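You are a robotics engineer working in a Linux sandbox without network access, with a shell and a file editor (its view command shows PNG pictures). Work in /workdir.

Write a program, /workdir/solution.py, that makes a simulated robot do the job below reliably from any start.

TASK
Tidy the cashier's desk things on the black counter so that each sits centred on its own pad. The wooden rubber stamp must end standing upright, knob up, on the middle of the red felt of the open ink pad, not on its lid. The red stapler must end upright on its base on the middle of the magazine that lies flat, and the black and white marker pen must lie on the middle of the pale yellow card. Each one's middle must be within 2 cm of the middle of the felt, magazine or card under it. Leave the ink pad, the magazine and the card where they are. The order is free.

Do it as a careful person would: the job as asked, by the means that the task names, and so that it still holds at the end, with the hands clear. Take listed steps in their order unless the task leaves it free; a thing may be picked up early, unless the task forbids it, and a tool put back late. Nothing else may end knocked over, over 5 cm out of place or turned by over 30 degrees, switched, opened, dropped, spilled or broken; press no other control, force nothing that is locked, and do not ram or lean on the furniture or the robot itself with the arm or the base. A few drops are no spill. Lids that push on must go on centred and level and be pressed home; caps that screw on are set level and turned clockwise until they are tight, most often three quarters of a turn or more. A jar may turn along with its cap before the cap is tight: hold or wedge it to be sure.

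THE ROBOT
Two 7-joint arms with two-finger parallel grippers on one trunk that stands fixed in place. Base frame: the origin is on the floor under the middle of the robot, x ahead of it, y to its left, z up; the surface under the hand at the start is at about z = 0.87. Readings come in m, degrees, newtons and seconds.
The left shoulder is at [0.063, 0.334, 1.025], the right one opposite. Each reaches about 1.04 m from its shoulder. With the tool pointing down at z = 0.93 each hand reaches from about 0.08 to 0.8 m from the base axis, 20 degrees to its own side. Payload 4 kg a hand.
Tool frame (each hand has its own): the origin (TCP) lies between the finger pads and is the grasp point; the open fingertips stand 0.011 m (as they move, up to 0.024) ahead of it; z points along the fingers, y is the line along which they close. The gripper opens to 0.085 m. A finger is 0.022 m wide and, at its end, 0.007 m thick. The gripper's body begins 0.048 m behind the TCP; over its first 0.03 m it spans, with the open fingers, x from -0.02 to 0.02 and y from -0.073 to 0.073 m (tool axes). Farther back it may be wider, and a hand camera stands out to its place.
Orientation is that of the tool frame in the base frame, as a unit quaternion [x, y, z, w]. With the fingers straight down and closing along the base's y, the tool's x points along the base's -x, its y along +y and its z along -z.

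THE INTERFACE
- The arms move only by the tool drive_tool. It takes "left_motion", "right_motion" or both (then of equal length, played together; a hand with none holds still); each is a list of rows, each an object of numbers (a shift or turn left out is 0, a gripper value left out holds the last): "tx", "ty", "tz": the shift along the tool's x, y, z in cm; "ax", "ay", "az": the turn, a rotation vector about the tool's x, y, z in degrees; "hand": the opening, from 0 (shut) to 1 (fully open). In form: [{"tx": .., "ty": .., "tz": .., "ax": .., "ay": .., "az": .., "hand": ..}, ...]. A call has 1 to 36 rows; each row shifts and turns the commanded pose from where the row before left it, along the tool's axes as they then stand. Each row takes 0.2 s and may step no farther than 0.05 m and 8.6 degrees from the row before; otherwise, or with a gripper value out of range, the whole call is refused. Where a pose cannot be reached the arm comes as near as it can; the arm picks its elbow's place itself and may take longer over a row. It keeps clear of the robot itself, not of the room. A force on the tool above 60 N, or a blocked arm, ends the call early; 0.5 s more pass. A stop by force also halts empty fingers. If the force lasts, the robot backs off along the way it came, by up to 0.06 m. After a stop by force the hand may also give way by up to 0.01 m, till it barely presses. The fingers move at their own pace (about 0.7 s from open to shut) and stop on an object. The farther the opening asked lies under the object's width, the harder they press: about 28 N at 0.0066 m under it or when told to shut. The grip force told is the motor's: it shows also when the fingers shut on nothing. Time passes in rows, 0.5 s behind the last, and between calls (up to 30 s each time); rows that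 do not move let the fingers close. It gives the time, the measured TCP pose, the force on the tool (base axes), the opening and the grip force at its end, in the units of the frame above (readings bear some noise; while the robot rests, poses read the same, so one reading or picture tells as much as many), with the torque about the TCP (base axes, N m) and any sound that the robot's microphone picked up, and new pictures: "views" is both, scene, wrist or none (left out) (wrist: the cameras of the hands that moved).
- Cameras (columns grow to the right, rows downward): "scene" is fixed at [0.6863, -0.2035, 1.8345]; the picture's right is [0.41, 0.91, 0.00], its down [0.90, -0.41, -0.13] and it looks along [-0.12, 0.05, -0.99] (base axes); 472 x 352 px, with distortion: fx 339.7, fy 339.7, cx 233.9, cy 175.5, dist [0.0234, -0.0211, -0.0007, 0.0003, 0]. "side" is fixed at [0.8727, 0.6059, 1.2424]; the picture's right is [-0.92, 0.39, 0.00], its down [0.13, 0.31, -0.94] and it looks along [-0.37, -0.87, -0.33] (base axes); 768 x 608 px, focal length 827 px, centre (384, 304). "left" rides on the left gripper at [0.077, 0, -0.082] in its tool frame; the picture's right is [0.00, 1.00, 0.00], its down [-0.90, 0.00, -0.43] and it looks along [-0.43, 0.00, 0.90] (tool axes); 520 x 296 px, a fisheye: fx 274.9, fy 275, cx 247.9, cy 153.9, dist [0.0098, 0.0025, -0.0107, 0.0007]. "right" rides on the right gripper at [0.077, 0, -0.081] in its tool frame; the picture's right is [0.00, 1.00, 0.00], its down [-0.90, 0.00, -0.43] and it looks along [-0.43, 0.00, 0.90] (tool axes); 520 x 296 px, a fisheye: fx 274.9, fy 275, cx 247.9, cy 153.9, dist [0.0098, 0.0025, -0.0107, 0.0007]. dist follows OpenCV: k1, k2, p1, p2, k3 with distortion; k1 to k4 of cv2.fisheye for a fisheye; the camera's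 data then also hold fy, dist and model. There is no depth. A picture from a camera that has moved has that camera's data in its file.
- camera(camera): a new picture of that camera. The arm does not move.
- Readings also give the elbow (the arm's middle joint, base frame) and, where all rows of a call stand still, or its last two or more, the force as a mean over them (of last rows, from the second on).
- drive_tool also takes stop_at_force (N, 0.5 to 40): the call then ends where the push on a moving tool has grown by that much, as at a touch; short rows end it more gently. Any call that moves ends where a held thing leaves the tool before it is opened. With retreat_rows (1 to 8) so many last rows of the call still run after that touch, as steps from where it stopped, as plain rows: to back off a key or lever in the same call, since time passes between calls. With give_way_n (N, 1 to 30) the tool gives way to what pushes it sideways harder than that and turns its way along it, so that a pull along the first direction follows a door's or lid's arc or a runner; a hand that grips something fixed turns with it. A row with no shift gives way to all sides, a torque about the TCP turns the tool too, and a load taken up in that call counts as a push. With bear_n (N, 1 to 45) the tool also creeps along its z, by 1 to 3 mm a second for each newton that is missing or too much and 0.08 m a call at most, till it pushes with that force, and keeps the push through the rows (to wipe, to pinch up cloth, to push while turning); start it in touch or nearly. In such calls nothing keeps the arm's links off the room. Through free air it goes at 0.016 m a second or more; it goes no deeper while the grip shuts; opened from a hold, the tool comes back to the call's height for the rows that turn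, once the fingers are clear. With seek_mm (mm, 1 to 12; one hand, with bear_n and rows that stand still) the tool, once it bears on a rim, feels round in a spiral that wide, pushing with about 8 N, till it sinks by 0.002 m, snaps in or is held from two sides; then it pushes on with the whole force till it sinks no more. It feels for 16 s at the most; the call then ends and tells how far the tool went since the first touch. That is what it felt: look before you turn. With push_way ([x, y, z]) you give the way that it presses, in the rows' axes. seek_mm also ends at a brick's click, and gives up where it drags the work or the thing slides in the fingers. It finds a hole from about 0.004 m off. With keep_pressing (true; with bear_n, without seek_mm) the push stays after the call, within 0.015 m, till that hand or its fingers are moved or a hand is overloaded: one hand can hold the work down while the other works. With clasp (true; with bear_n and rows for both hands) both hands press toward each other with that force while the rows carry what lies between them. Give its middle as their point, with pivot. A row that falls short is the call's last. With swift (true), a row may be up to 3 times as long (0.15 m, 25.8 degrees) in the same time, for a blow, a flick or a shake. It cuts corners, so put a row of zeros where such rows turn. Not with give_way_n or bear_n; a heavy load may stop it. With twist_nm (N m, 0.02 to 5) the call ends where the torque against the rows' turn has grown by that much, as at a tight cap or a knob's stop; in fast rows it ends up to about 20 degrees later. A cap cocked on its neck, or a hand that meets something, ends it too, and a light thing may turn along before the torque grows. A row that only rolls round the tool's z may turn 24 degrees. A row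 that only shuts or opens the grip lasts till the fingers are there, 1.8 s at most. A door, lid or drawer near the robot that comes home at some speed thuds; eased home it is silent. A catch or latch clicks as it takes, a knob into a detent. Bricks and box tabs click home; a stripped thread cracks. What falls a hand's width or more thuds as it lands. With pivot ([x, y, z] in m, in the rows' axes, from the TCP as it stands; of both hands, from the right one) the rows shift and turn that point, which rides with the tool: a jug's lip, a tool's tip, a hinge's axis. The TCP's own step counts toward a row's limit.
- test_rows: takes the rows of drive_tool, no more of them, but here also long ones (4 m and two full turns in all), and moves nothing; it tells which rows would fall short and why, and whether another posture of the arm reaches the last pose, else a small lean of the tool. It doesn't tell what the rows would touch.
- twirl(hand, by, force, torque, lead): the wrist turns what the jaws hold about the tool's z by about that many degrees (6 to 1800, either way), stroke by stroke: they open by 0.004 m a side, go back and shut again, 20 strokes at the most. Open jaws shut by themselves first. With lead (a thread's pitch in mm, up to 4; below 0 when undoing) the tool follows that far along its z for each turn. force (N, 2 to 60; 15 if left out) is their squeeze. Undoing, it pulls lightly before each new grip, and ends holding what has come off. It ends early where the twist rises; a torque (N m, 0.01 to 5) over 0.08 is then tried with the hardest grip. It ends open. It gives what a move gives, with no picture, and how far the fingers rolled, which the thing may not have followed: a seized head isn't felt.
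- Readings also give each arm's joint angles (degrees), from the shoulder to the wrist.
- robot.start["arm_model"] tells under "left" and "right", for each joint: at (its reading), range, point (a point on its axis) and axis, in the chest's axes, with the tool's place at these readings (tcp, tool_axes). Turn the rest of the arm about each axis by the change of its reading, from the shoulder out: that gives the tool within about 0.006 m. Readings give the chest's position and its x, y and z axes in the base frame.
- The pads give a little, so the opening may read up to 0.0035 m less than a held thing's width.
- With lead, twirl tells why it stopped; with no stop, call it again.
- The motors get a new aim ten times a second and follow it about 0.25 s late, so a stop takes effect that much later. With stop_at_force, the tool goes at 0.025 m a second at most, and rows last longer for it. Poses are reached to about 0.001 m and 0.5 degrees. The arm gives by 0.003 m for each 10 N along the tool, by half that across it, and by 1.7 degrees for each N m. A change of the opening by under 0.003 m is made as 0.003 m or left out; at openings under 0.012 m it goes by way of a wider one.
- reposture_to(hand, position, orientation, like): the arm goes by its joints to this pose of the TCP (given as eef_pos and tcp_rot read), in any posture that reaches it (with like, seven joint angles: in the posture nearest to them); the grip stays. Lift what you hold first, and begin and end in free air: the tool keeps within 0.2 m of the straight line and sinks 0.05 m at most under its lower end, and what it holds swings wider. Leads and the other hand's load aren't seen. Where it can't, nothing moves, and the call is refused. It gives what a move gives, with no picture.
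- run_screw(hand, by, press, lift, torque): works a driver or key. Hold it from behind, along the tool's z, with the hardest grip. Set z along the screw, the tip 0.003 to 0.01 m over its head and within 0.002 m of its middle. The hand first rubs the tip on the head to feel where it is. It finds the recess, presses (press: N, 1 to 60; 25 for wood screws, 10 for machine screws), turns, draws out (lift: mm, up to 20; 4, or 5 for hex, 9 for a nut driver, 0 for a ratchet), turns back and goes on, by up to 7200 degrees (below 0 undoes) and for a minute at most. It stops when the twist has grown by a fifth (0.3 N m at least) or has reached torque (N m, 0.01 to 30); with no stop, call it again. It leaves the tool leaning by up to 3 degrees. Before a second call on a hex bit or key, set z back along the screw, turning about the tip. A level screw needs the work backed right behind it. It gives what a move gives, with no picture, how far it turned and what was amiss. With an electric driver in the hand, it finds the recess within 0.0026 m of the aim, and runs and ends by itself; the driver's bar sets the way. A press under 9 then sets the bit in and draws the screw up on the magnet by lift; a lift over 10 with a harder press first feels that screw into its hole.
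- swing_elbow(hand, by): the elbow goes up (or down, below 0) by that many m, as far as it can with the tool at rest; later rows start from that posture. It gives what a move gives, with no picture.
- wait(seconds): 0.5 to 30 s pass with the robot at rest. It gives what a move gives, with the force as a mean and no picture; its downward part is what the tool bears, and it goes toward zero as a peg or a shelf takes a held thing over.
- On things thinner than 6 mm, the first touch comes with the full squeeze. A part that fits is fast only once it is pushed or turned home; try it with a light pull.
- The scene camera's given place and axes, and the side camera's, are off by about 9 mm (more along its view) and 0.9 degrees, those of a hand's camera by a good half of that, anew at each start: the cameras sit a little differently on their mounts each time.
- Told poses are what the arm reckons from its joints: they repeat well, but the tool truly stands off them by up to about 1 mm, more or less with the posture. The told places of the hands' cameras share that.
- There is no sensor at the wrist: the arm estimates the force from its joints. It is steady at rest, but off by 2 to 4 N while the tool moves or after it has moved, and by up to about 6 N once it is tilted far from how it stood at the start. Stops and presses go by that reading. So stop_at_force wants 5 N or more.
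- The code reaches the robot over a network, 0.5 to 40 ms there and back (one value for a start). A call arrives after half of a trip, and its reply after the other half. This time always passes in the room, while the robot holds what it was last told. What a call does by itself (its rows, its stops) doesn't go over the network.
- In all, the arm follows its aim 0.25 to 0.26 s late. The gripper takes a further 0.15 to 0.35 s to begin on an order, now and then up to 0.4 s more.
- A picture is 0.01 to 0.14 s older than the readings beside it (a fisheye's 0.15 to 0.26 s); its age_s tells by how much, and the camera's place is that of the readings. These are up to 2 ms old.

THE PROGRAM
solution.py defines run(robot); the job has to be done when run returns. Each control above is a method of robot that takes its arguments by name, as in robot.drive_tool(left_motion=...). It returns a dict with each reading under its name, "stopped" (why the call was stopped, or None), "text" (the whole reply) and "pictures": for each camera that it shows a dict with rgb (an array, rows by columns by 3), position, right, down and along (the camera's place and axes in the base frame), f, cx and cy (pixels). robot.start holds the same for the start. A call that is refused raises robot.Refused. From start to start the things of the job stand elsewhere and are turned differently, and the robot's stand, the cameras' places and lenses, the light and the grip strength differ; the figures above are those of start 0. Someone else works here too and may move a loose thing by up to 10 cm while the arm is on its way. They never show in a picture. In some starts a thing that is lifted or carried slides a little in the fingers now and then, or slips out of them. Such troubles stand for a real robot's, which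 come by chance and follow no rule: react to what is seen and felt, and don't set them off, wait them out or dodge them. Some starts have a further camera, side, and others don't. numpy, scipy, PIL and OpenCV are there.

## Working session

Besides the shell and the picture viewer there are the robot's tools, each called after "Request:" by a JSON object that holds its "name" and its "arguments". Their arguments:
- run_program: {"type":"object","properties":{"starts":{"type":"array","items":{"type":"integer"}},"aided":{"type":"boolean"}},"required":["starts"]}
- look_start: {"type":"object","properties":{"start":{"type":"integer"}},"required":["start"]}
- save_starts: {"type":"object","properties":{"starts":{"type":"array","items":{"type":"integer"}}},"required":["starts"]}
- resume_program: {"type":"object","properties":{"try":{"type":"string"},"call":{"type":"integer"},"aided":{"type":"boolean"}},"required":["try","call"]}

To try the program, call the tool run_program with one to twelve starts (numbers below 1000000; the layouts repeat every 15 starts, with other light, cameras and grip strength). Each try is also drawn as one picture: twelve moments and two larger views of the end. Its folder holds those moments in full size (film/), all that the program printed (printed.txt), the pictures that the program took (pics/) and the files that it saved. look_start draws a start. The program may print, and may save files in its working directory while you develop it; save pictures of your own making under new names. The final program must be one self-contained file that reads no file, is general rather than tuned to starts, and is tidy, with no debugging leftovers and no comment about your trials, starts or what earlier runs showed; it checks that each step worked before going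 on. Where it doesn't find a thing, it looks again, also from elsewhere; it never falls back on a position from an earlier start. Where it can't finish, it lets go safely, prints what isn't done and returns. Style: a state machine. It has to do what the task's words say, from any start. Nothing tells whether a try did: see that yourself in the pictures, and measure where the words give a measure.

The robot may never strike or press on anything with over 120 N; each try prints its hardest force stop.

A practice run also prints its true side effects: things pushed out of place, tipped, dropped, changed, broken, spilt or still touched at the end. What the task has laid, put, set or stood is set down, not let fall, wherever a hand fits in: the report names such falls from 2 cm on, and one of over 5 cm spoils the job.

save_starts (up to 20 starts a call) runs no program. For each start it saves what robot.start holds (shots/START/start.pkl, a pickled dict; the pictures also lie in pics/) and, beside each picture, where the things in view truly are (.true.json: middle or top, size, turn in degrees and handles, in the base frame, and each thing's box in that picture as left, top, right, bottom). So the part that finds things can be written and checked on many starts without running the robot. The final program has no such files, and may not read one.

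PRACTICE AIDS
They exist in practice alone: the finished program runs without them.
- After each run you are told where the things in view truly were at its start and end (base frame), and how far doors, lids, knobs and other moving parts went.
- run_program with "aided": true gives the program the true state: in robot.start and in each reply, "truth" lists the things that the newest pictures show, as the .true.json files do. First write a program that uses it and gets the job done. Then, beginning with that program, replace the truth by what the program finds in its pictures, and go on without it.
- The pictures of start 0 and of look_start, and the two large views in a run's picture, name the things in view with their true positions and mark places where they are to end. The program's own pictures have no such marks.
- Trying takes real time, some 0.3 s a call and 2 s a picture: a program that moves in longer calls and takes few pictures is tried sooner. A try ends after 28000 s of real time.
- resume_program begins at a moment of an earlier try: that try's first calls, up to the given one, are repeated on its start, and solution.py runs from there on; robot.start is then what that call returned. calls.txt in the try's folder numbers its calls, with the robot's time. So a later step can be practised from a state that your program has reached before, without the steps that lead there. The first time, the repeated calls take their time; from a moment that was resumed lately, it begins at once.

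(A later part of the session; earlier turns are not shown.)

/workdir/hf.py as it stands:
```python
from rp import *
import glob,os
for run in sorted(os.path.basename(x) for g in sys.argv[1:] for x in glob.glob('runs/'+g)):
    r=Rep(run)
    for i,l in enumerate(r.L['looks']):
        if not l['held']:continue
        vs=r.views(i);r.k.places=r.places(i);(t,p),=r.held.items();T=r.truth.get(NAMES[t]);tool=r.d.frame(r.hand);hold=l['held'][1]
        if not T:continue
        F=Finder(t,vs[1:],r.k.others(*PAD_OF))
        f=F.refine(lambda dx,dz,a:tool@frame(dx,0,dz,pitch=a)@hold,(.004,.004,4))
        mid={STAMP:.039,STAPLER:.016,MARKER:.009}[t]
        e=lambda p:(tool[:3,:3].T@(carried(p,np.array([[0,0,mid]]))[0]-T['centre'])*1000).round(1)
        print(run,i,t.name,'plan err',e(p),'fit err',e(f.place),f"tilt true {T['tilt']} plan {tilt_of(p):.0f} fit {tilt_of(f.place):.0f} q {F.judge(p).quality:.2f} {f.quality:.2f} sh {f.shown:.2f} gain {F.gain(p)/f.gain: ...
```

Request:
{"name": "run_program", "arguments": {"starts": [1,8,9,10,11,12,13,14], "aided": true}}

```text
start 1: the program ran to its end; ended at 378 s after 188 calls; force stops 0; side effects: none; picture: runs/009_start1/film.png
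truly, at the start (base frame, m): rubber stamp middle [0.865, -0.109, 0.909], turned 90.0 degrees; ink pad top [0.766, -0.37, 0.884], turned 90.0 degrees; stapler middle [0.426, -0.495, 0.886], turned 90.0 degrees; ruttlemay magazine middle [0.78, 0.08, 0.873], turned 90.0 degrees; marker pen middle [0.525, 0.031, 0.879], turned 90.0 degrees; rain check card middle [0.458, -0.24, 0.87], turned -30.0 degrees; stapler arm middle [0.426, -0.493, 0.911], turned to -0.0 degrees (shut 0.0, open 9.0); lid middle [0.495, -0.665, 1.123], turned -170.0 degrees; buttermilk bottle middle [0.495, -0.665, 0.999], turned -170.0 degrees
truly, at the end (base frame, m): rubber stamp middle [0.765, -0.371, 0.923], turned 91.0 degrees; ink pad top [0.766, -0.37, 0.884], turned 90.0 degrees; stapler middle [0.78, 0.081, 0.893], turned -151.0 degrees; ruttlemay magazine middle [0.78, 0.081, 0.873], turned 90.0 degrees; marker pen middle [0.526, 0.033, 0.879], turned 87.0 degrees; rain check card middle [0.458, -0.24, 0.87], turned -30.0 degrees; ink pad middle [0.73, -0.37, 0.878], turned 90.0 degrees; lid middle [0.495, -0.665, 1.123], turned -170.0 degrees; pineapple middle [0.62, -0.6, 1.005], turned 90.0 degrees
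truly, parts that move: stapler arm turns from 0 (shut) to 9 (open) degrees: -0 at the start, -0 to -0 on the way, -0 at the end
GRIP: the stapler is no longer where it was
CARRY: the marker cannot be set down with this grip
CARRY: the marker cannot be set down with this grip
CARRY: the marker cannot be set down with this grip
CARRY: the marker cannot be set down with this grip
CARRY: the marker cannot be set down with this grip
CARRY: the marker cannot be set down with this grip
CARRY: the marker cannot be set down with this grip
CARRY: the marker cannot be set down with this grip
CARRY: the marker cannot be set down with this grip
CARRY: the marker cannot be set down with this grip
CARRY: the marker cannot be set down with this grip
CARRY: the marker cannot be set down with this grip
CARRY: the marker cannot be set down with this grip
CARRY: the marker cannot be set down with this grip
done: the stamp is 0 mm from the middle of the ink pad
done: the stapler is 1 mm from the middle of the magazine
NOT done: the marker is not seen resting properly on the middle of the card

start 8: the program ran to its end; ended at 393 s after 196 calls; force stops 0; side effects: none; picture: runs/009_start8/film.png
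truly, at the start (base frame, m): rubber stamp middle [0.752, -0.314, 0.909], turned 90.0 degrees; ink pad top [0.716, -0.42, 0.884], turned 90.0 degrees; stapler middle [0.646, -0.267, 0.886], turned 90.0 degrees; ruttlemay magazine middle [0.73, 0.03, 0.873], turned 90.0 degrees; marker pen middle [0.542, -0.065, 0.879], turned 90.0 degrees; rain check card middle [0.413, 0.041, 0.87], turned -104.0 degrees; stapler arm middle [0.646, -0.265, 0.911], turned to -0.0 degrees (shut 0.0, open 9.0); ink pad middle [0.68, -0.42, 0.878], turned 90.0 degrees
truly, at the end (base frame, m): rubber stamp middle [0.72, -0.42, 0.923], turned 89.0 degrees; ink pad top [0.716, -0.42, 0.884], turned 90.0 degrees; stapler middle [0.727, 0.033, 0.893], turned 0.0 degrees; ruttlemay magazine middle [0.73, 0.03, 0.873], turned 90.0 degrees; marker pen middle [0.407, 0.024, 0.879], turned 62.0 degrees; rain check card middle [0.413, 0.042, 0.87], turned -104.0 degrees; stapler arm middle [0.729, 0.033, 0.918], turned to -0.0 degrees (shut 0.0, open 9.0); lid middle [0.445, -0.715, 1.123], turned -170.0 degrees; buttermilk bottle middle [0.445, -0.715, 0.999], turned -170.0 degrees
truly, parts that move: stapler arm turns from 0 (shut) to 9 (open) degrees: -0 at the start, -0 to -0 on the way, -0 at the end
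GRIP: the stapler is no longer where it was
CARRY: the marker cannot be set down with this grip
CARRY: the marker cannot be set down with this grip
CARRY: the marker cannot be set down with this grip
CARRY: the marker cannot be set down with this grip
CARRY: the marker cannot be set down with this grip
CARRY: the marker cannot be set down with this grip
CARRY: the marker cannot be set down with this grip
CARRY: the marker cannot be set down with this grip
CARRY: the marker cannot be set down with this grip
CARRY: the marker cannot be set down with this grip
CARRY: the marker cannot be set down with this grip
CARRY: the marker cannot be set down with this grip
CARRY: the marker cannot be set down with this grip
CARRY: the marker cannot be set down with this grip
done: the stamp is 8 mm from the middle of the ink pad
done: the stapler is 6 mm from the middle of the magazine
NOT done: the marker is not seen resting properly on the middle of the card

start 9: the program ran to its end; ended at 195 s after 80 calls; force stops 0; side effects: none; picture: runs/009_start9/film.png
truly, at the start (base frame, m): rubber stamp middle [0.831, -0.246, 0.909], turned 90.0 degrees; ink pad top [0.716, -0.32, 0.884], turned 90.0 degrees; stapler middle [0.66, -0.138, 0.886], turned 90.0 degrees; ruttlemay magazine middle [0.73, 0.13, 0.873], turned 90.0 degrees; marker pen middle [0.565, -0.31, 0.879], turned 90.0 degrees; rain check card middle [0.445, -0.038, 0.87], turned 37.0 degrees; stapler arm middle [0.66, -0.136, 0.911], turned to -0.0 degrees (shut 0.0, open 9.0); lid middle [0.445, -0.615, 1.123], turned -170.0 degrees; buttermilk bottle middle [0.445, -0.615, 0.999], turned -170.0 degrees; pineapple middle [0.57, -0.55, 1.005], turned 90.0 degrees; ink pad middle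 [0.68, -0.32, 0.878], turned 90.0 degrees
truly, at the end (base frame, m): rubber stamp middle [0.72, -0.317, 0.923], turned 89.0 degrees; ink pad top [0.716, -0.32, 0.884], turned 90.0 degrees; stapler middle [0.726, 0.133, 0.893], turned 104.0 degrees; ruttlemay magazine middle [0.73, 0.13, 0.873], turned 90.0 degrees; marker pen middle [0.445, -0.039, 0.879], turned 38.0 degrees; rain check card middle [0.445, -0.038, 0.87], turned 37.0 degrees; lid middle [0.445, -0.615, 1.123], turned -170.0 degrees; stapler arm middle [0.725, 0.135, 0.918], turned to -0.0 degrees (shut 0.0, open 9.0); buttermilk bottle middle [0.445, -0.615, 0.999], turned -170.0 degrees; pineapple middle [0.57, -0.55, 1.005], turned 90.0 degrees
truly, parts that move: stapler arm turns from 0 (shut) to 9 (open) degrees: -0 at the start, -0 to -0 on the way, -0 at the end
done: the stamp is 5 mm from the middle of the ink pad
done: the stapler is 3 mm from the middle of the magazine
done: the marker is 4 mm from the middle of the card

start 10: the program ran to its end; ended at 223 s after 85 calls; force stops 0; side effects: stapler tipped; picture: runs/009_start10/film.png
truly, at the start (base frame, m): rubber stamp middle [0.849, -0.296, 0.909], turned 90.0 degrees; ink pad top [0.716, -0.32, 0.884], turned 90.0 degrees; stapler middle [0.373, -0.17, 0.886], turned 90.0 degrees; ruttlemay magazine middle [0.73, 0.13, 0.873], turned 90.0 degrees; marker pen middle [0.742, -0.178, 0.879], turned 90.0 degrees; rain check card middle [0.4, 0.013, 0.87], turned 175.0 degrees; stapler arm middle [0.373, -0.168, 0.911], turned to -0.0 degrees (shut 0.0, open 9.0); pineapple middle [0.57, -0.55, 1.005], turned 90.0 degrees; lid middle [0.445, -0.615, 1.123], turned -170.0 degrees; ink pad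 middle [0.68, -0.32, 0.878], turned 90.0 degrees; buttermilk bottle middle [0.445, -0.615, 0.999], turned -170.0 degrees
truly, at the end (base frame, m): rubber stamp middle [0.72, -0.32, 0.923], turned 88.0 degrees; ink pad top [0.716, -0.32, 0.884], turned 90.0 degrees; stapler middle [0.45, -0.197, 0.889], turned 108.0 degrees; ruttlemay magazine middle [0.73, 0.13, 0.873], turned 90.0 degrees; marker pen middle [0.41, 0.015, 0.879], turned 176.0 degrees; rain check card middle [0.4, 0.013, 0.87], turned 175.0 degrees; stapler arm middle [0.474, -0.188, 0.888], turned to -0.0 degrees (shut 0.0, open 9.0); ink pad middle [0.68, -0.32, 0.878], turned 90.0 degrees; pineapple middle [0.57, -0.55, 1.005], turned 90.0 degrees; lid middle [0.445, -0.615, 1.123], turned -170.0 degrees; buttermilk bottle middle [0.445, -0.615, 0.999], turned -170.0 degrees
truly, parts that move: stapler arm turns from 0 (shut) to 9 (open) degrees: -0 at the start, -0 to -0 on the way, -0 at the end
GRIP: the stapler is no longer where it was
CARRY: stopped in row 9 (right hand): the held thing left the tool; the commanded pose is now the measured one
done: the stamp is 3 mm from the middle of the ink pad
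NOT done: the stapler is not seen resting properly on the middle of the magazine
done: the marker is 5 mm from the middle of the card

start 11: the program ran to its end; ended at 471 s after 205 calls; force stops 0; side effects: none; picture: runs/009_start11/film.png
truly, at the start (base frame, m): rubber stamp middle [0.793, -0.151, 0.909], turned 90.0 degrees; ink pad top [0.716, -0.32, 0.884], turned 90.0 degrees; stapler middle [0.546, -0.374, 0.886], turned 90.0 degrees; ruttlemay magazine middle [0.73, 0.13, 0.873], turned 90.0 degrees; marker pen middle [0.611, -0.051, 0.879], turned 90.0 degrees; rain check card middle [0.394, -0.267, 0.87], turned -5.0 degrees; stapler arm middle [0.546, -0.372, 0.911], turned to -0.0 degrees (shut 0.0, open 9.0); lid middle [0.445, -0.615, 1.123], turned -170.0 degrees; buttermilk bottle middle [0.445, -0.615, 0.999], turned -170.0 degrees; pineapple middle [0.57, -0.55, 1.005], turned 90.0 degrees; ink pad middle [0.68, -0.32, 0.878], turned 90.0 degrees
truly, at the end (base frame, m): rubber stamp middle [0.716, -0.321, 0.923], turned 90.0 degrees; ink pad top [0.716, -0.32, 0.884], turned 90.0 degrees; stapler middle [0.731, 0.132, 0.893], turned -150.0 degrees; ruttlemay magazine middle [0.73, 0.13, 0.873], turned 90.0 degrees; marker pen middle [0.684, -0.094, 0.879], turned 71.0 degrees; rain check card middle [0.394, -0.267, 0.87], turned -5.0 degrees; lid middle [0.445, -0.615, 1.123], turned -170.0 degrees; stapler arm middle [0.729, 0.131, 0.918], turned to -0.0 degrees (shut 0.0, open 9.0); buttermilk bottle middle [0.445, -0.615, 0.999], turned -170.0 degrees; pineapple middle [0.57, -0.55, 1.005], turned 90.0 degrees
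truly, parts that move: stapler arm turns from 0 (shut) to 9 (open) degrees: -0 at the start, -0 to -0 on the way, -0 at the end
GRIP: the marker is no longer where it was
GRIP: the fingers did not shut on the marker
GRIP: the fingers did not shut on the marker
GRIP: the fingers did not shut on the marker
GRIP: the fingers did not shut on the marker
GRIP: the fingers did not shut on the marker
GRIP: the fingers did not shut on the marker
GRIP: the fingers did not shut on the marker
GRIP: the fingers did not shut on the marker
GRIP: the fingers did not shut on the marker
GRIP: the fingers did not shut on the marker
GRIP: the fingers did not shut on the marker
GRIP: the fingers did not shut on the marker
GRIP: the fingers did not shut on the marker
GRIP: the fingers did not shut on the marker
done: the stamp is 3 mm from the middle of the ink pad
done: the stapler is 0 mm from the middle of the magazine
NOT done: the marker is not seen resting properly on the middle of the card

start 12: the program ran to its end; ended at 196 s after 77 calls; force stops 0; side effects: none; picture: runs/009_start12/film.png
truly, at the start (base frame, m): rubber stamp middle [0.79, -0.139, 0.909], turned 90.0 degrees; ink pad top [0.716, -0.37, 0.884], turned 90.0 degrees; stapler middle [0.534, -0.435, 0.886], turned 90.0 degrees; ruttlemay magazine middle [0.73, 0.08, 0.873], turned 90.0 degrees; marker pen middle [0.631, -0.134, 0.879], turned 90.0 degrees; rain check card middle [0.398, -0.238, 0.87], turned 98.0 degrees; stapler arm middle [0.534, -0.433, 0.911], turned to -0.0 degrees (shut 0.0, open 9.0); lid middle [0.445, -0.665, 1.123], turned -170.0 degrees; buttermilk bottle middle [0.445, -0.665, 0.999], turned -170.0 degrees; pineapple middle [0.57, -0.6, 1.005],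 turned 90.0 degrees; ink pad middle [0.68, -0.37, 0.878], turned 90.0 degrees
truly, at the end (base frame, m): rubber stamp middle [0.717, -0.368, 0.923], turned 92.0 degrees; ink pad top [0.716, -0.37, 0.884], turned 90.0 degrees; stapler middle [0.732, 0.079, 0.893], turned -180.0 degrees; ruttlemay magazine middle [0.73, 0.08, 0.873], turned 90.0 degrees; marker pen middle [0.4, -0.237, 0.879], turned 98.0 degrees; rain check card middle [0.398, -0.238, 0.87], turned 98.0 degrees; stapler arm middle [0.731, 0.079, 0.918], turned to -0.0 degrees (shut 0.0, open 9.0); lid middle [0.445, -0.665, 1.123], turned -170.0 degrees; buttermilk bottle middle [0.445, -0.665, 0.999], turned -170.0 degrees; pineapple middle [0.57, -0.6, 1.005], turned 90.0 degrees
truly, parts that move: stapler arm turns from 0 (shut) to 9 (open) degrees: -0 at the start, -0 to -0 on the way, -0 at the end
done: the stamp is 3 mm from the middle of the ink pad
done: the stapler is 0 mm from the middle of the magazine
done: the marker is 1 mm from the middle of the card

start 13: the program ran to its end; ended at 225 s after 101 calls; force stops 0; side effects: none; picture: runs/009_start13/film.png
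truly, at the start (base frame, m): rubber stamp middle [0.695, -0.125, 0.909], turned 90.0 degrees; ink pad top [0.716, -0.32, 0.884], turned 90.0 degrees; stapler middle [0.633, -0.143, 0.886], turned 90.0 degrees; ruttlemay magazine middle [0.73, 0.13, 0.873], turned 90.0 degrees; marker pen middle [0.529, -0.065, 0.879], turned 90.0 degrees; rain check card middle [0.392, -0.291, 0.87], turned 133.0 degrees; stapler arm middle [0.633, -0.142, 0.911], turned to -0.0 degrees (shut 0.0, open 9.0); lid middle [0.445, -0.615, 1.123], turned -170.0 degrees; pineapple middle [0.57, -0.55, 1.005], turned 90.0 degrees; buttermilk bottle middle [0.445, -0.615, 0.999], turned -170.0 degrees; ink pad middle [0.68, -0.32, 0.878], turned 90.0 degrees
truly, at the end (base frame, m): rubber stamp middle [0.723, -0.321, 0.923], turned 90.0 degrees; ink pad top [0.716, -0.32, 0.884], turned 90.0 degrees; stapler middle [0.729, 0.13, 0.893], turned 90.0 degrees; ruttlemay magazine middle [0.73, 0.13, 0.873], turned 90.0 degrees; marker pen middle [0.527, -0.089, 0.879], turned 90.0 degrees; rain check card middle [0.392, -0.291, 0.87], turned 133.0 degrees; stapler arm middle [0.729, 0.131, 0.918], turned to -0.0 degrees (shut 0.0, open 9.0); ink pad middle [0.68, -0.32, 0.878], turned 90.0 degrees
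truly, parts that move: stapler arm turns from 0 (shut) to 9 (open) degrees: -0 at the start, -0 to -0 on the way, -0 at the end
CARRY: there is no clear way for the right hand
CARRY: the marker cannot be set down with this grip
APPROACH: there is no clear way for the right hand
APPROACH: there is no clear way for the right hand
APPROACH: there is no clear way for the right hand
APPROACH: there is no clear way for the right hand
APPROACH: there is no clear way for the right hand
APPROACH: there is no clear way for the right hand
APPROACH: there is no clear way for the right hand
APPROACH: there is no clear way for the right hand
APPROACH: there is no clear way for the right hand
APPROACH: there is no clear way for the right hand
APPROACH: there is no clear way for the right hand
APPROACH: there is no clear way for the right hand
APPROACH: there is no clear way for the right hand
ABORT: there is no clear way for the right hand
done: the stamp is 7 mm from the middle of the ink pad
done: the stapler is 0 mm from the middle of the magazine
NOT done: the marker is not seen resting properly on the middle of the card

start 14: the program ran to its end; ended at 277 s after 131 calls; force stops 0; side effects: none; picture: runs/009_start14/film.png
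truly, at the start (base frame, m): rubber stamp middle [0.544, -0.33, 0.909], turned 90.0 degrees; ink pad top [0.716, -0.32, 0.884], turned 90.0 degrees; stapler middle [0.448, -0.304, 0.886], turned 90.0 degrees; ruttlemay magazine middle [0.73, 0.13, 0.873], turned 90.0 degrees; marker pen middle [0.565, -0.162, 0.879], turned 90.0 degrees; rain check card middle [0.393, -0.045, 0.87], turned -116.0 degrees; stapler arm middle [0.448, -0.303, 0.911], turned to -0.0 degrees (shut 0.0, open 9.0); lid middle [0.445, -0.615, 1.123], turned -170.0 degrees; buttermilk bottle middle [0.445, -0.615, 0.999], turned -170.0 degrees; pineapple middle [0.57, -0.55, 1.005], turned 90.0 degrees; ink pad middle [0.68, -0.32, 0.878], turned 90.0 degrees; gelatin box middle [0.385, -0.75, 0.92], turned 90.0 degrees
truly, at the end (base frame, m): rubber stamp middle [0.715, -0.319, 0.923], turned 91.0 degrees; ink pad top [0.716, -0.32, 0.884], turned 90.0 degrees; stapler middle [0.729, 0.13, 0.893], turned -150.0 degrees; ruttlemay magazine middle [0.73, 0.13, 0.873], turned 90.0 degrees; marker pen middle [0.395, -0.046, 0.879], turned 64.0 degrees; rain check card middle [0.393, -0.045, 0.87], turned -116.0 degrees; lid middle [0.445, -0.615, 1.123], turned -170.0 degrees; stapler arm middle [0.728, 0.13, 0.918], turned to -0.0 degrees (shut 0.0, open 9.0); buttermilk bottle middle [0.445, -0.615, 0.999], turned -170.0 degrees; pineapple middle [0.57, -0.55, 1.005], turned 90.0 degrees
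truly, parts that move: stapler arm turns from 0 (shut) to 9 (open) degrees: -0 at the start, -0 to -0 on the way, -0 at the end
CARRY: the marker cannot be set down with this grip
CARRY: the marker cannot be set down with this grip
CARRY: the marker cannot be set down with this grip
CARRY: the marker cannot be set down with this grip
CARRY: the marker cannot be set down with this grip
CARRY: the marker cannot be set down with this grip
done: the stamp is 4 mm from the middle of the ink pad
done: the stapler is 0 mm from the middle of the magazine
done: the marker is 2 mm from the middle of the card
```

```bash
cd /workdir && t(){ grep -m1 -B$3 -A$4 "$2" runs/009_start$1/trace.txt | cut -c1-190; echo ------; }; t 10 "left the tool" 26 6; t 1 "cannot be set" 12 1; t 11 "did not shut" 10 1; t 13 "no clear way" 14 9
```

```text
== GRIP t=110.6
   l 4 -> 0.3730 -0.1380 0.9825 -90 -8 0 gap 0.0624 F 0.6 -0.7 0.7 J 29 40 -47 73 28 71 15 | [0.373, -0.17, 0.886] y90.0 t0 foot 0.87 
   l 7 -> 0.3735 -0.1422 0.9542 -90 -8 -0 gap 0.0624 F 0.2 -0.2 -0.2 J 30 42 -46 75 28 68 14 | [0.382, -0.229, 0.886] y89.0 t0 foot 0.87 
   look13 stamp e-0,-1,0 q89 s81 | stapl e1,2,-1 q96 s62 | marke e-2,3,-0 q99 s84 | card e-1,-0,1 q100 s98 | magaz e0,1,0 q100 s100 | ink p e1,-0,1 q100 s50
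   !! Setback('the stapler is no longer where it was')
== RECOVER t=115.9
   l 5 -> 0.3737 -0.1335 1.0110 -90 -8 -0 gap 0.0624 F 1.8 1.1 -1.0 J 29 39 -48 70 25 75 17 | [0.387, -0.262, 0.886] y88.0 t0 foot 0.87 
   look14 stamp e-0,-1,0 q89 s81 | stapl e1,2,-1 q96 s76 | marke e-2,3,-0 q99 s84 | card e-1,-0,1 q100 s100 | magaz e0,1,0 q100 s100 | ink p e1,-0,1 q100 s50
== CHOOSE t=118.9
   plan stapler right pick 0.389 -0.240 0.905 -92.826 -24.000 -0.000 gap 0.062 set 0.713 0.121 0.912 30.015 -24.000 -0.000 cost 3.52 stop False cpu 0.1
== APPROACH t=118.9
   l 24 -> 0.3201 0.3598 1.2102 -0 -0 0 gap 0.0624 F -0.1 0.1 0.6 J -12 -6 -5 82 -1 104 8 | [0.387, -0.262, 0.886] y88.0 t0 foot 0.87 
   r 20 -> 0.3905 -0.2080 0.9771 -93 -24 0 gap 0.0448 F -0.2 0.5 1.2 J 9 25 -39 99 31 82 -150 | [0.387, -0.262, 0.886] y88.0 t0 foot 0.87 
   look15 stamp e-0,-1,0 q89 s81 | stapl e-0,0,-0 q100 s100 | marke e-2,3,-0 q99 s84 | card e-1,-0,1 q100 s92 | magaz e0,1,0 q100 s100 | ink p e1,-0,1 q100 s50
   plan stapler right pick 0.387 -0.242 0.905 -92.411 -24.000 -0.000 gap 0.062 set 0.713 0.121 0.912 30.015 -24.000 -0.000 cost 3.04 stop False cpu 0.5
== GRIP t=130.6
   r 4 -> 0.3902 -0.2080 0.9777 -93 -24 0 gap 0.0614 F -0.7 -0.3 1.8 J 9 25 -39 99 31 82 -150 | [0.387, -0.262, 0.886] y88.0 t0 foot 0.87 
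   r 8 -> 0.3888 -0.2218 0.9509 -92 -24 -0 gap 0.0614 F -0.4 0.3 -0.8 J 7 27 -39 103 33 78 -152 | [0.387, -0.262, 0.886] y88.0 t0 foot 0.87 
   look16 stamp e-0,-1,0 q89 s81 | stapl e-0,0,-0 q100 s100 | marke e-2,3,-0 q99 s84 | card e-1,-0,1 q100 s97 | magaz e0,1,0 q100 s100 | ink p e1,-0,1 q100 s50
   r 12 -> 0.3878 -0.2417 0.9047 -93 -24 0 gap 0.0614 F -0.3 0.0 -0.1 J 6 29 -37 110 36 70 -155 | [0.387, -0.262, 0.886] y88.0 t0 foot 0.87 
   look17 stamp e-0,-1,0 q89 s81 | stapl e-0,-1,-0 q100 s88 | marke e-2,3,-0 q99 s84 | card e-1,-0,1 q100 s100 | magaz e0,1,0 q100 s100 | ink p e1,-0,1 q100 s50
   r 4 -> 0.3878 -0.2416 0.9048 -93 -24 0 gap 0.0349 F 0.3 -1.2 0.2 J 6 29 -37 110 36 70 -154 | [0.387, -0.262, 0.886] y87.0 t0 foot 0.87 
== LIFT t=142.8
   r 5 -> 0.3875 -0.2418 0.9353 -93 -24 0 gap 0.0349 F -0.5 0.3 -3.3 J 4 26 -39 107 34 74 -152 | [0.387, -0.262, 0.917] y87.0 t0 foot 0.9 
   look18 stamp e-0,-1,0 q89 s81 | marke e-2,3,-0 q99 s84 | card e-1,-0,1 q100 s100 | magaz e0,1,0 q100 s100 | ink p e1,-0,1 q100 s50
== CARRY t=145.4
   r 26 -> 0.4842 -0.1335 0.9365 -56 -24 -0 gap 0.0000 F -1.0 0.0 -0.4 J 13 36 -43 94 49 75 -128 | [0.45, -0.197, 0.889] y108.0 t91 foot 0.869 stopped in row 9 (right hand): the held thing l
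   !! Setback('stopped in row 9 (right hand): the held thing left the tool; the commanded pose is now the measured one')
== RECOVER t=147.8
   r 4 -> 0.4840 -0.1335 0.9364 -56 -24 0 gap 0.0141 F -0.6 -0.3 0.0 J 13 36 -43 94 49 75 -129 | [0.45, -0.197, 0.889] y108.0 t91 foot 0.869 
   r 7 -> 0.4657 -0.1058 1.0099 -56 -24 0 gap 0.0141 F -0.6 -0.7 -0.8 J 16 32 -46 85 44 86 -125 | [0.45, -0.197, 0.889] y108.0 t91 foot 0.869 
   look19 stamp e-0,-1,0 q89 s81 | stapl e-16,-6,1 q100 s99 TIPPED | marke e-2,3,-0 q89 s84 | card e-1,-0,1 q100 s15 | magaz e0,1,0 q100 s100 | ink p e1,-0,1 q100 s50
== CHOOSE t=153.0
------
   plan marker right pick 0.524 0.032 0.896 -90.349 0.000 -0.000 gap 0.044 set 0.458 -0.239 0.897 -30.029 0.000 -0.000 cost 0.17 stop False cpu 0.5
== GRIP t=160.4
   r 4 -> 0.5252 0.0296 0.9765 -91 0 0 gap 0.0440 F 0.9 -0.3 -0.1 J 33 42 -10 59 7 80 -132 | [0.525, 0.031, 0.879] y90.0 t0 foot 0.87 
   r 8 -> 0.5238 0.0317 0.9456 -91 0 0 gap 0.0440 F -0.1 1.4 -0.7 J 33 43 -10 62 7 75 -133 | [0.525, 0.031, 0.879] y90.0 t0 foot 0.87 
   look22 stamp e1,1,-1 q89 s78 | stapl e-1,-0,1 q94 s100 | marke e-1,1,-0 q100 s85 | card e0,1,-0 q100 s100 | magaz e-1,-1,-0 q98 s84 | ink p e-1,0,-0 q99 s49
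   r 12 -> 0.5237 0.0319 0.8965 -90 -0 -0 gap 0.0440 F 0.0 1.8 0.0 J 33 46 -10 66 8 69 -133 | [0.525, 0.031, 0.879] y90.0 t0 foot 0.87 
   look23 stamp e1,1,-1 q89 s78 | stapl e-1,-0,1 q94 s100 | marke e-1,1,-0 q93 s82 | card e0,1,-0 q100 s100 | magaz e-1,-1,-0 q98 s84 | ink p e-1,0,-0 q99 s49
   r 4 -> 0.5241 0.0317 0.8968 -90 -0 0 gap 0.0165 F -0.2 1.5 -0.3 J 33 46 -10 67 8 69 -133 | [0.526, 0.031, 0.879] y90.0 t0 foot 0.87 
== LIFT t=172.5
   r 5 -> 0.5237 0.0315 0.9262 -90 -0 0 gap 0.0165 F 1.6 1.4 -0.1 J 34 44 -10 64 7 73 -133 | [0.525, 0.031, 0.909] y90.0 t0 foot 0.9 
   look24 stamp e1,1,-1 q89 s78 | stapl e-1,-0,1 q94 s100 | card e0,1,-0 q100 s100 | magaz e-1,-1,-0 q98 s84 | ink p e-1,0,-0 q99 s49
== CARRY t=175.1
   !! Setback('the marker cannot be set down with this grip')
== RECOVER t=175.1
------
   l 25 -> 0.7871 0.1133 0.9799 -65 -20 10 gap 0.0851 F 1.1 0.3 1.9 J 6 55 -23 38 12 68 44 | [0.684, -0.094, 0.879] y71.0 t18 foot 0.868 
   look21 stamp e2,-2,6 q88 s71 | stapl e-1,-2,-0 q92 s50 | marke e116,215,44 q0 s0 | card e-0,-2,1 q100 s100 | magaz e1,1,-0 q98 s51 | ink p e1,-1,0 q99 s53
   plan marker left pick 0.810 0.093 0.907 -65.217 -20.000 10.000 gap 0.044 set 0.561 -0.101 0.901 -45.000 -20.000 -0.000 cost 9.04 stop True cpu 2.0
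== GRIP t=165.9
   l 4 -> 0.7873 0.1133 0.9805 -65 -20 10 gap 0.0449 F 1.2 0.4 2.0 J 6 55 -23 38 12 68 44 | [0.684, -0.094, 0.879] y71.0 t18 foot 0.868 
   l 8 -> 0.7944 0.1046 0.9538 -65 -20 10 gap 0.0449 F 0.0 0.0 2.8 J 7 57 -23 38 12 66 45 | [0.684, -0.094, 0.879] y71.0 t18 foot 0.868 
   look22 stamp e2,-2,6 q89 s71 | stapl e-1,-2,-0 q94 s29 | marke e116,215,44 q0 s0 | card e-0,-2,1 q100 s100 | magaz e1,1,-0 q97 s42 | ink p e1,-1,0 q99 s53
   l 12 -> 0.8102 0.0930 0.9072 -65 -20 10 gap 0.0449 F 1.1 1.7 3.4 J 8 62 -22 36 12 63 44 | [0.684, -0.094, 0.879] y71.0 t18 foot 0.868 
   look23 stamp e2,-2,6 q89 s71 | stapl e-1,-2,-0 q98 s37 | marke e116,215,44 q0 s0 | card e-0,-2,1 q100 s100 | magaz e1,1,-0 q96 s37 | ink p e1,-1,0 q99 s53
   l 4 -> 0.8103 0.0930 0.9073 -65 -20 10 gap 0.0000 F 1.6 1.4 3.0 J 8 62 -22 36 12 63 44 | [0.684, -0.094, 0.879] y71.0 t18 foot 0.868 
   !! Setback('the fingers did not shut on the marker')
== RECOVER t=179.5
------
   r 4 -> 0.5263 -0.0626 0.8969 -90 -0 0 gap 0.0165 F 0.0 0.0 0.8 J 22 39 -13 80 10 62 -127 | [0.528, -0.065, 0.879] y90.0 t1 foot 0.87 
== LIFT t=162.3
   r 5 -> 0.5260 -0.0623 0.9261 -90 -0 0 gap 0.0165 F -0.3 -0.2 -1.5 J 22 37 -13 77 9 67 -126 | [0.528, -0.065, 0.908] y90.0 t1 foot 0.899 
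   look21 stamp e1,1,1 q98 s70 | stapl e-0,0,0 q93 s100 | card e1,-2,0 q100 s100 | magaz e-1,-0,0 q99 s85 | ink p e1,-1,0 q99 s59
== CARRY t=164.9
   r 15 -> 0.3916 -0.2929 0.9278 -47 -0 -0 gap 0.0165 F 0.2 1.7 -0.1 J -14 14 -24 116 7 51 -61 | [0.394, -0.294, 0.91] y133.0 t1 foot 0.901 
   look22 stamp e1,1,1 q98 s70 | stapl e-0,0,0 q93 s100 | card e-1,0,0 q97 s48 | magaz e-1,-0,0 q99 s85 | ink p e1,-1,0 q99 s59
== CARRY t=169.9
   r 5 -> 0.3900 -0.2904 0.9327 -46 -20 0 gap 0.0165 F 0.5 0.9 0.0 J 4 9 -22 126 32 45 -95 | [0.396, -0.295, 0.917] y134.0 t19 foot 0.885 
   look23 stamp e1,1,1 q98 s70 | stapl e-0,0,0 q93 s100 | card e-1,0,0 q97 s34 | magaz e-1,-0,0 q99 s85 | ink p e1,-1,0 q99 s59
== CARRY t=172.9
   r 4 -> 0.3900 -0.2893 0.9475 -47 -6 0 gap 0.0165 F -0.3 1.2 -0.8 J -8 9 -22 118 11 51 -67 | [0.393, -0.291, 0.93] y133.0 t6 foot 0.914 
   look24 stamp e1,1,1 q98 s70 | stapl e-0,0,0 q93 s100 | card e-1,0,0 q97 s50 | magaz e-1,-0,0 q99 s85 | ink p e1,-1,0 q99 s59
== CARRY t=175.7
   !! Setback('there is no clear way for the right hand')
== RECOVER t=175.7
== LIFT t=175.7
   r 7 -> 0.3901 -0.2891 1.0048 -47 -6 0 gap 0.0165 F -1.1 0.9 -0.1 J -9 5 -22 110 8 62 -64 | [0.394, -0.291, 0.987] y133.0 t6 foot 0.971 
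   look25 stamp e1,1,1 q98 s70 | stapl e-0,0,0 q93 s100 | card e-1,0,0 q90 s60 | magaz e-1,-0,0 q99 s85 | ink p e1,-1,0 q99 s59
== CARRY t=180.2
   r 15 -> 0.5257 -0.0623 0.9565 -90 -41 0 gap 0.0165 F -1.2 0.4 0.8 J 41 58 -12 44 38 111 -138 | [0.527, -0.076, 0.944] y90.0 t41 foot 0.893 
   look26 stamp e1,1,1 q97 s70 | stapl e-0,0,0 q93 s100 | card e-1,0,0 q99 s100 | magaz e-1,-0,0 q99 s85 | ink p e1,-1,0 q98 s59
== CARRY t=185.2
   !! Setback('the marker cannot be set down with this grip')
------
```

```bash
cd /workdir && python3 hf.py '009_start1' '009_start8' '009_start9' '009_start1[034]' | awk '{k=$1$3; if(c[k]++<3)print}' | cut -c5-
```

```text
start1 9 stamp plan err [-0.9  0.2 -1.7] fit err [-3.2  0.2  3.1] tilt true 0 plan 0 fit 0 q 0.85 0.91 sh 0.41 gain 0.89
start1 10 stamp plan err [-1.  -0.2 -0.9] fit err [-0.9 -0.2  2.3] tilt true 0 plan 0 fit 2 q 0.88 0.95 sh 0.39 gain 0.88
start1 18 stapler plan err [-0.3 -0.1 -0.1] fit err [-0.8 -0.1  0.8] tilt true 0 plan 0 fit 1 q 0.99 1.00 sh 0.77 gain 1.00
start1 19 stapler plan err [-0.7 -0.3 -0.6] fit err [-1.1 -0.3  1. ] tilt true 0 plan 0 fit 1 q 0.99 0.99 sh 0.77 gain 0.99
start1 24 marker plan err [-0.4  1.1 -0.1] fit err [ 0.4  1.1 -8.1] tilt true 0 plan 0 fit 9 q 0.75 0.96 sh 0.62 gain 0.88
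start1 25 marker plan err [ 0.   0.8 -8.4] fit err [  0.7   0.8 -10. ] tilt true 0 plan 0 fit 6 q 0.95 0.96 sh 0.62 gain 0.96
start1 30 marker plan err [-1.5  0.9 -0.6] fit err [ 0.5  0.9 -8.7] tilt true 0 plan 0 fit 9 q 0.81 0.96 sh 0.62 gain 0.88
start10 9 stamp plan err [1.1 0.7 0.5] fit err [-1.9  0.7  1.4] tilt true 0 plan 0 fit 2 q 0.89 0.92 sh 0.40 gain 0.93
start10 10 stamp plan err [-5.   1.3  3.3] fit err [-5.4  1.3  3. ] tilt true 0 plan 0 fit 1 q 1.00 1.00 sh 0.43 gain 1.00
start10 18 stapler plan err [-0.3  0.5  0. ] fit err [ 1.2  0.5 -2.2] tilt true 0 plan 0 fit 1 q 0.97 0.99 sh 0.76 gain 0.98
start10 23 marker plan err [-0.3  1.6  0.3] fit err [1.3 1.6 2. ] tilt true 0 plan 10 fit 11 q 0.66 0.64 sh 0.73 gain 0.95
start10 24 marker plan err [-1.3  2.2  1.3] fit err [-6.   2.2 -5.4] tilt true 12 plan 0 fit 3 q 0.76 0.93 sh 0.04 gain -0.30
start13 9 stamp plan err [-0.3 -0.8  0.7] fit err [-3.5 -0.8  0.3] tilt true 0 plan 0 fit 3 q 0.87 0.96 sh 0.56 gain 0.85
start13 10 stamp plan err [-7.3 -0.3  3. ] fit err [-7.2 -0.3  2.6] tilt true 0 plan 0 fit 0 q 0.97 0.97 sh 0.60 gain 0.99
start13 15 stapler plan err [-0.3  0.1  0.3] fit err [ 0.2  0.1 -0.7] tilt true 1 plan 0 fit 0 q 1.00 1.00 sh 0.69 gain 0.99
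start13 16 stapler plan err [-0.8  0.5  0.8] fit err [0.1 0.5 0.8] tilt true 1 plan 0 fit 0 q 0.99 0.98 sh 0.70 gain 0.99
start13 21 marker plan err [-2.7  2.  -0.4] fit err [-0.5  2.  -9. ] tilt true 1 plan 0 fit 8 q 0.83 0.91 sh 0.62 gain 0.92
start13 22 marker plan err [-1.7  1.3 -0.3] fit err [-8.9  1.3  4.2] tilt true 1 plan 0 fit 20 q 0.80 0.89 sh 0.05 gain -0.36
start13 23 marker plan err [-8.7  1.2  4.7] fit err [-4.2  1.2 21.4] tilt true 19 plan 0 fit 14 q 0.74 0.89 sh 0.53 gain 0.55
start14 9 stamp plan err [-1.1 -1.1  0.4] fit err [-1.9 -1.1  1.2] tilt true 0 plan 0 fit 0 q 0.99 0.99 sh 0.63 gain 1.00
start14 10 stamp plan err [-0.9 -0.1  0.3] fit err [-1.5 -0.1  0.6] tilt true 0 plan 0 fit 1 q 0.98 0.99 sh 0.62 gain 0.99
start14 15 stapler plan err [-1.3 -0.1 -0.3] fit err [-1.1 -0.1 -1.3] tilt true 0 plan 0 fit 0 q 1.00 1.00 sh 0.69 gain 1.00
start14 16 stapler plan err [-0.2 -0.7  0.3] fit err [-0.4 -0.7  0.6] tilt true 1 plan 0 fit 0 q 0.99 0.99 sh 0.69 gain 1.00
start14 21 marker plan err [ 0.2 -1.3  0.9] fit err [ 1.7 -1.3 -3. ] tilt true 0 plan 0 fit 4 q 0.90 0.95 sh 0.54 gain 0.93
start14 22 marker plan err [ 1.7 -0.9 -4.8] fit err [ 2.5 -0.9 -5.5] tilt true 0 plan 0 fit 0 q 0.96 0.96 sh 0.52 gain 0.99
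start14 27 marker plan err [ 0.  -1.   0.5] fit err [ 3.3 -1.  -4.7] tilt true 0 plan 0 fit 5 q 0.92 0.95 sh 0.54 gain 0.94
start8 9 stamp plan err [-1.6  1.1  0.1] fit err [ 0.3  1.1 -2.7] tilt true 0 plan 0 fit 6 q 0.93 0.97 sh 0.53 gain 0.94
start8 10 stamp plan err [-2.2  1.1  0.6] fit err [-0.3  1.1 -2.5] tilt true 0 plan 0 fit 5 q 0.96 0.99 sh 0.54 gain 0.94
start8 18 stapler plan err [0.7 0.9 0.2] fit err [-0.2  0.9 -0.6] tilt true 0 plan 0 fit 0 q 1.00 1.00 sh 0.58 gain 0.99
start8 19 stapler plan err [ 1.2  0.6 -0.2] fit err [-0.2  0.6 -0.2] tilt true 0 plan 0 fit 0 q 0.99 1.00 sh 0.58 gain 0.98
start8 24 marker plan err [-1.6  2.9 -0. ] fit err [ -0.1   2.9 -10.6] tilt true 3 plan 0 fit 8 q 0.81 0.93 sh 0.58 gain 0.92
start8 25 marker plan err [  0.9   2.2 -11.9] fit err [  0.9   2.2 -12.9] tilt true 3 plan 0 fit 5 q 0.91 0.92 sh 0.58 gain 0.95
start8 30 marker plan err [-2.6  2.1 -1. ] fit err [  0.8   2.1 -12.6] tilt true 0 plan 0 fit 6 q 0.86 0.94 sh 0.59 gain 0.89
start9 9 stamp plan err [ 0.2 -0.1  0.3] fit err [-1.6 -0.1  1.3] tilt true 0 plan 0 fit 3 q 0.91 0.95 sh 0.49 gain 0.91
start9 10 stamp plan err [-5.5  0.5  4.6] fit err [-4.9  0.5  4.7] tilt true 0 plan 0 fit 0 q 0.99 1.00 sh 0.53 gain 0.98
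start9 15 stapler plan err [ 0.8 -1.4  1.4] fit err [-0.2 -1.4  0.7] tilt true 4 plan 6 fit 6 q 0.99 1.00 sh 0.73 gain 0.98
start9 16 stapler plan err [ 0.3 -1.2  1.4] fit err [-1.6 -1.2  2.3] tilt true 3 plan 0 fit 1 q 0.97 0.98 sh 0.73 gain 0.97
start9 21 marker plan err [ 1.5 -1.3  0.8] fit err [-0.3 -1.3  0.8] tilt true 4 plan 0 fit 5 q 0.77 0.84 sh 0.57 gain 0.89
start9 22 marker plan err [ 1.5 -1.1  0.9] fit err [-0.6 -1.1 -0. ] tilt true 4 plan 0 fit 2 q 0.91 0.98 sh 1.00 gain 0.94
```

```bash
cd /workdir && grep -m1 -B6 -A8 "marker is no longer" runs/009_start11/trace.txt | cut -c1-190; python3 rp.py 009_start11 19 20
```

```text
   look18 stamp e2,-2,6 q88 s71 | stapl e-1,-2,-0 q98 s100 | marke e-1,-0,-1 q100 s85 | card e-0,-2,1 q100 s44 | magaz e1,1,-0 q100 s82 | ink p e1,-1,0 q99 s53
   plan marker right pick 0.610 -0.051 0.896 -90.503 0.000 -0.000 gap 0.044 set 0.394 -0.269 0.897 -34.416 0.000 -0.000 cost 0.75 stop False cpu 0.5
== GRIP t=145.2
   r 4 -> 0.6094 -0.0509 0.9764 -91 0 0 gap 0.0439 F -0.7 -0.9 1.9 J 24 46 -8 50 6 84 -120 | [0.611, -0.051, 0.879] y90.0 t0 foot 0.87 
   r 8 -> 0.6101 -0.0517 0.9463 -91 -0 -0 gap 0.0439 F -0.2 -0.2 0.3 J 24 48 -7 53 6 80 -120 | [0.685, -0.094, 0.879] y71.0 t17 foot 0.868 
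   look19 stamp e2,-2,6 q90 s71 | stapl e-1,-2,-0 q98 s82 | marke e116,215,44 q98 s1 | card e-0,-2,1 q100 s45 | magaz e1,1,-0 q100 s77 | ink p e1,-1,0 q99 s53
   !! Setback('the marker is no longer where it was')
== RECOVER t=150.7
   r 6 -> 0.6100 -0.0520 1.0101 -91 -0 -0 gap 0.0439 F 0.0 -0.9 1.1 J 24 46 -7 43 5 91 -120 | [0.684, -0.094, 0.879] y71.0 t18 foot 0.868 
   look20 stamp e2,-2,6 q89 s71 | stapl e-1,-2,-0 q98 s82 | marke e116,215,44 q98 s1 | card e-0,-2,1 q100 s45 | magaz e1,1,-0 q100 s77 | ink p e1,-1,0 q99 s53
== CHOOSE t=153.8
   plan marker left pick 0.810 0.093 0.907 -65.217 -20.000 10.000 gap 0.044 set 0.540 -0.110 0.901 -90.000 -20.000 -0.000 cost 9.33 stop True cpu 1.7
== APPROACH t=153.8
   r 15 -> 0.3202 -0.3613 1.2083 0 -0 0 gap 0.0439 F -1.4 -1.5 0.9 J -8 -6 -1 82 -0 104 8 | [0.684, -0.094, 0.879] y71.0 t18 foot 0.868 
   l 25 -> 0.7871 0.1133 0.9799 -65 -20 10 gap 0.0851 F 1.1 0.3 1.9 J 6 55 -23 38 12 68 44 | [0.684, -0.094, 0.879] y71.0 t18 foot 0.868 
```

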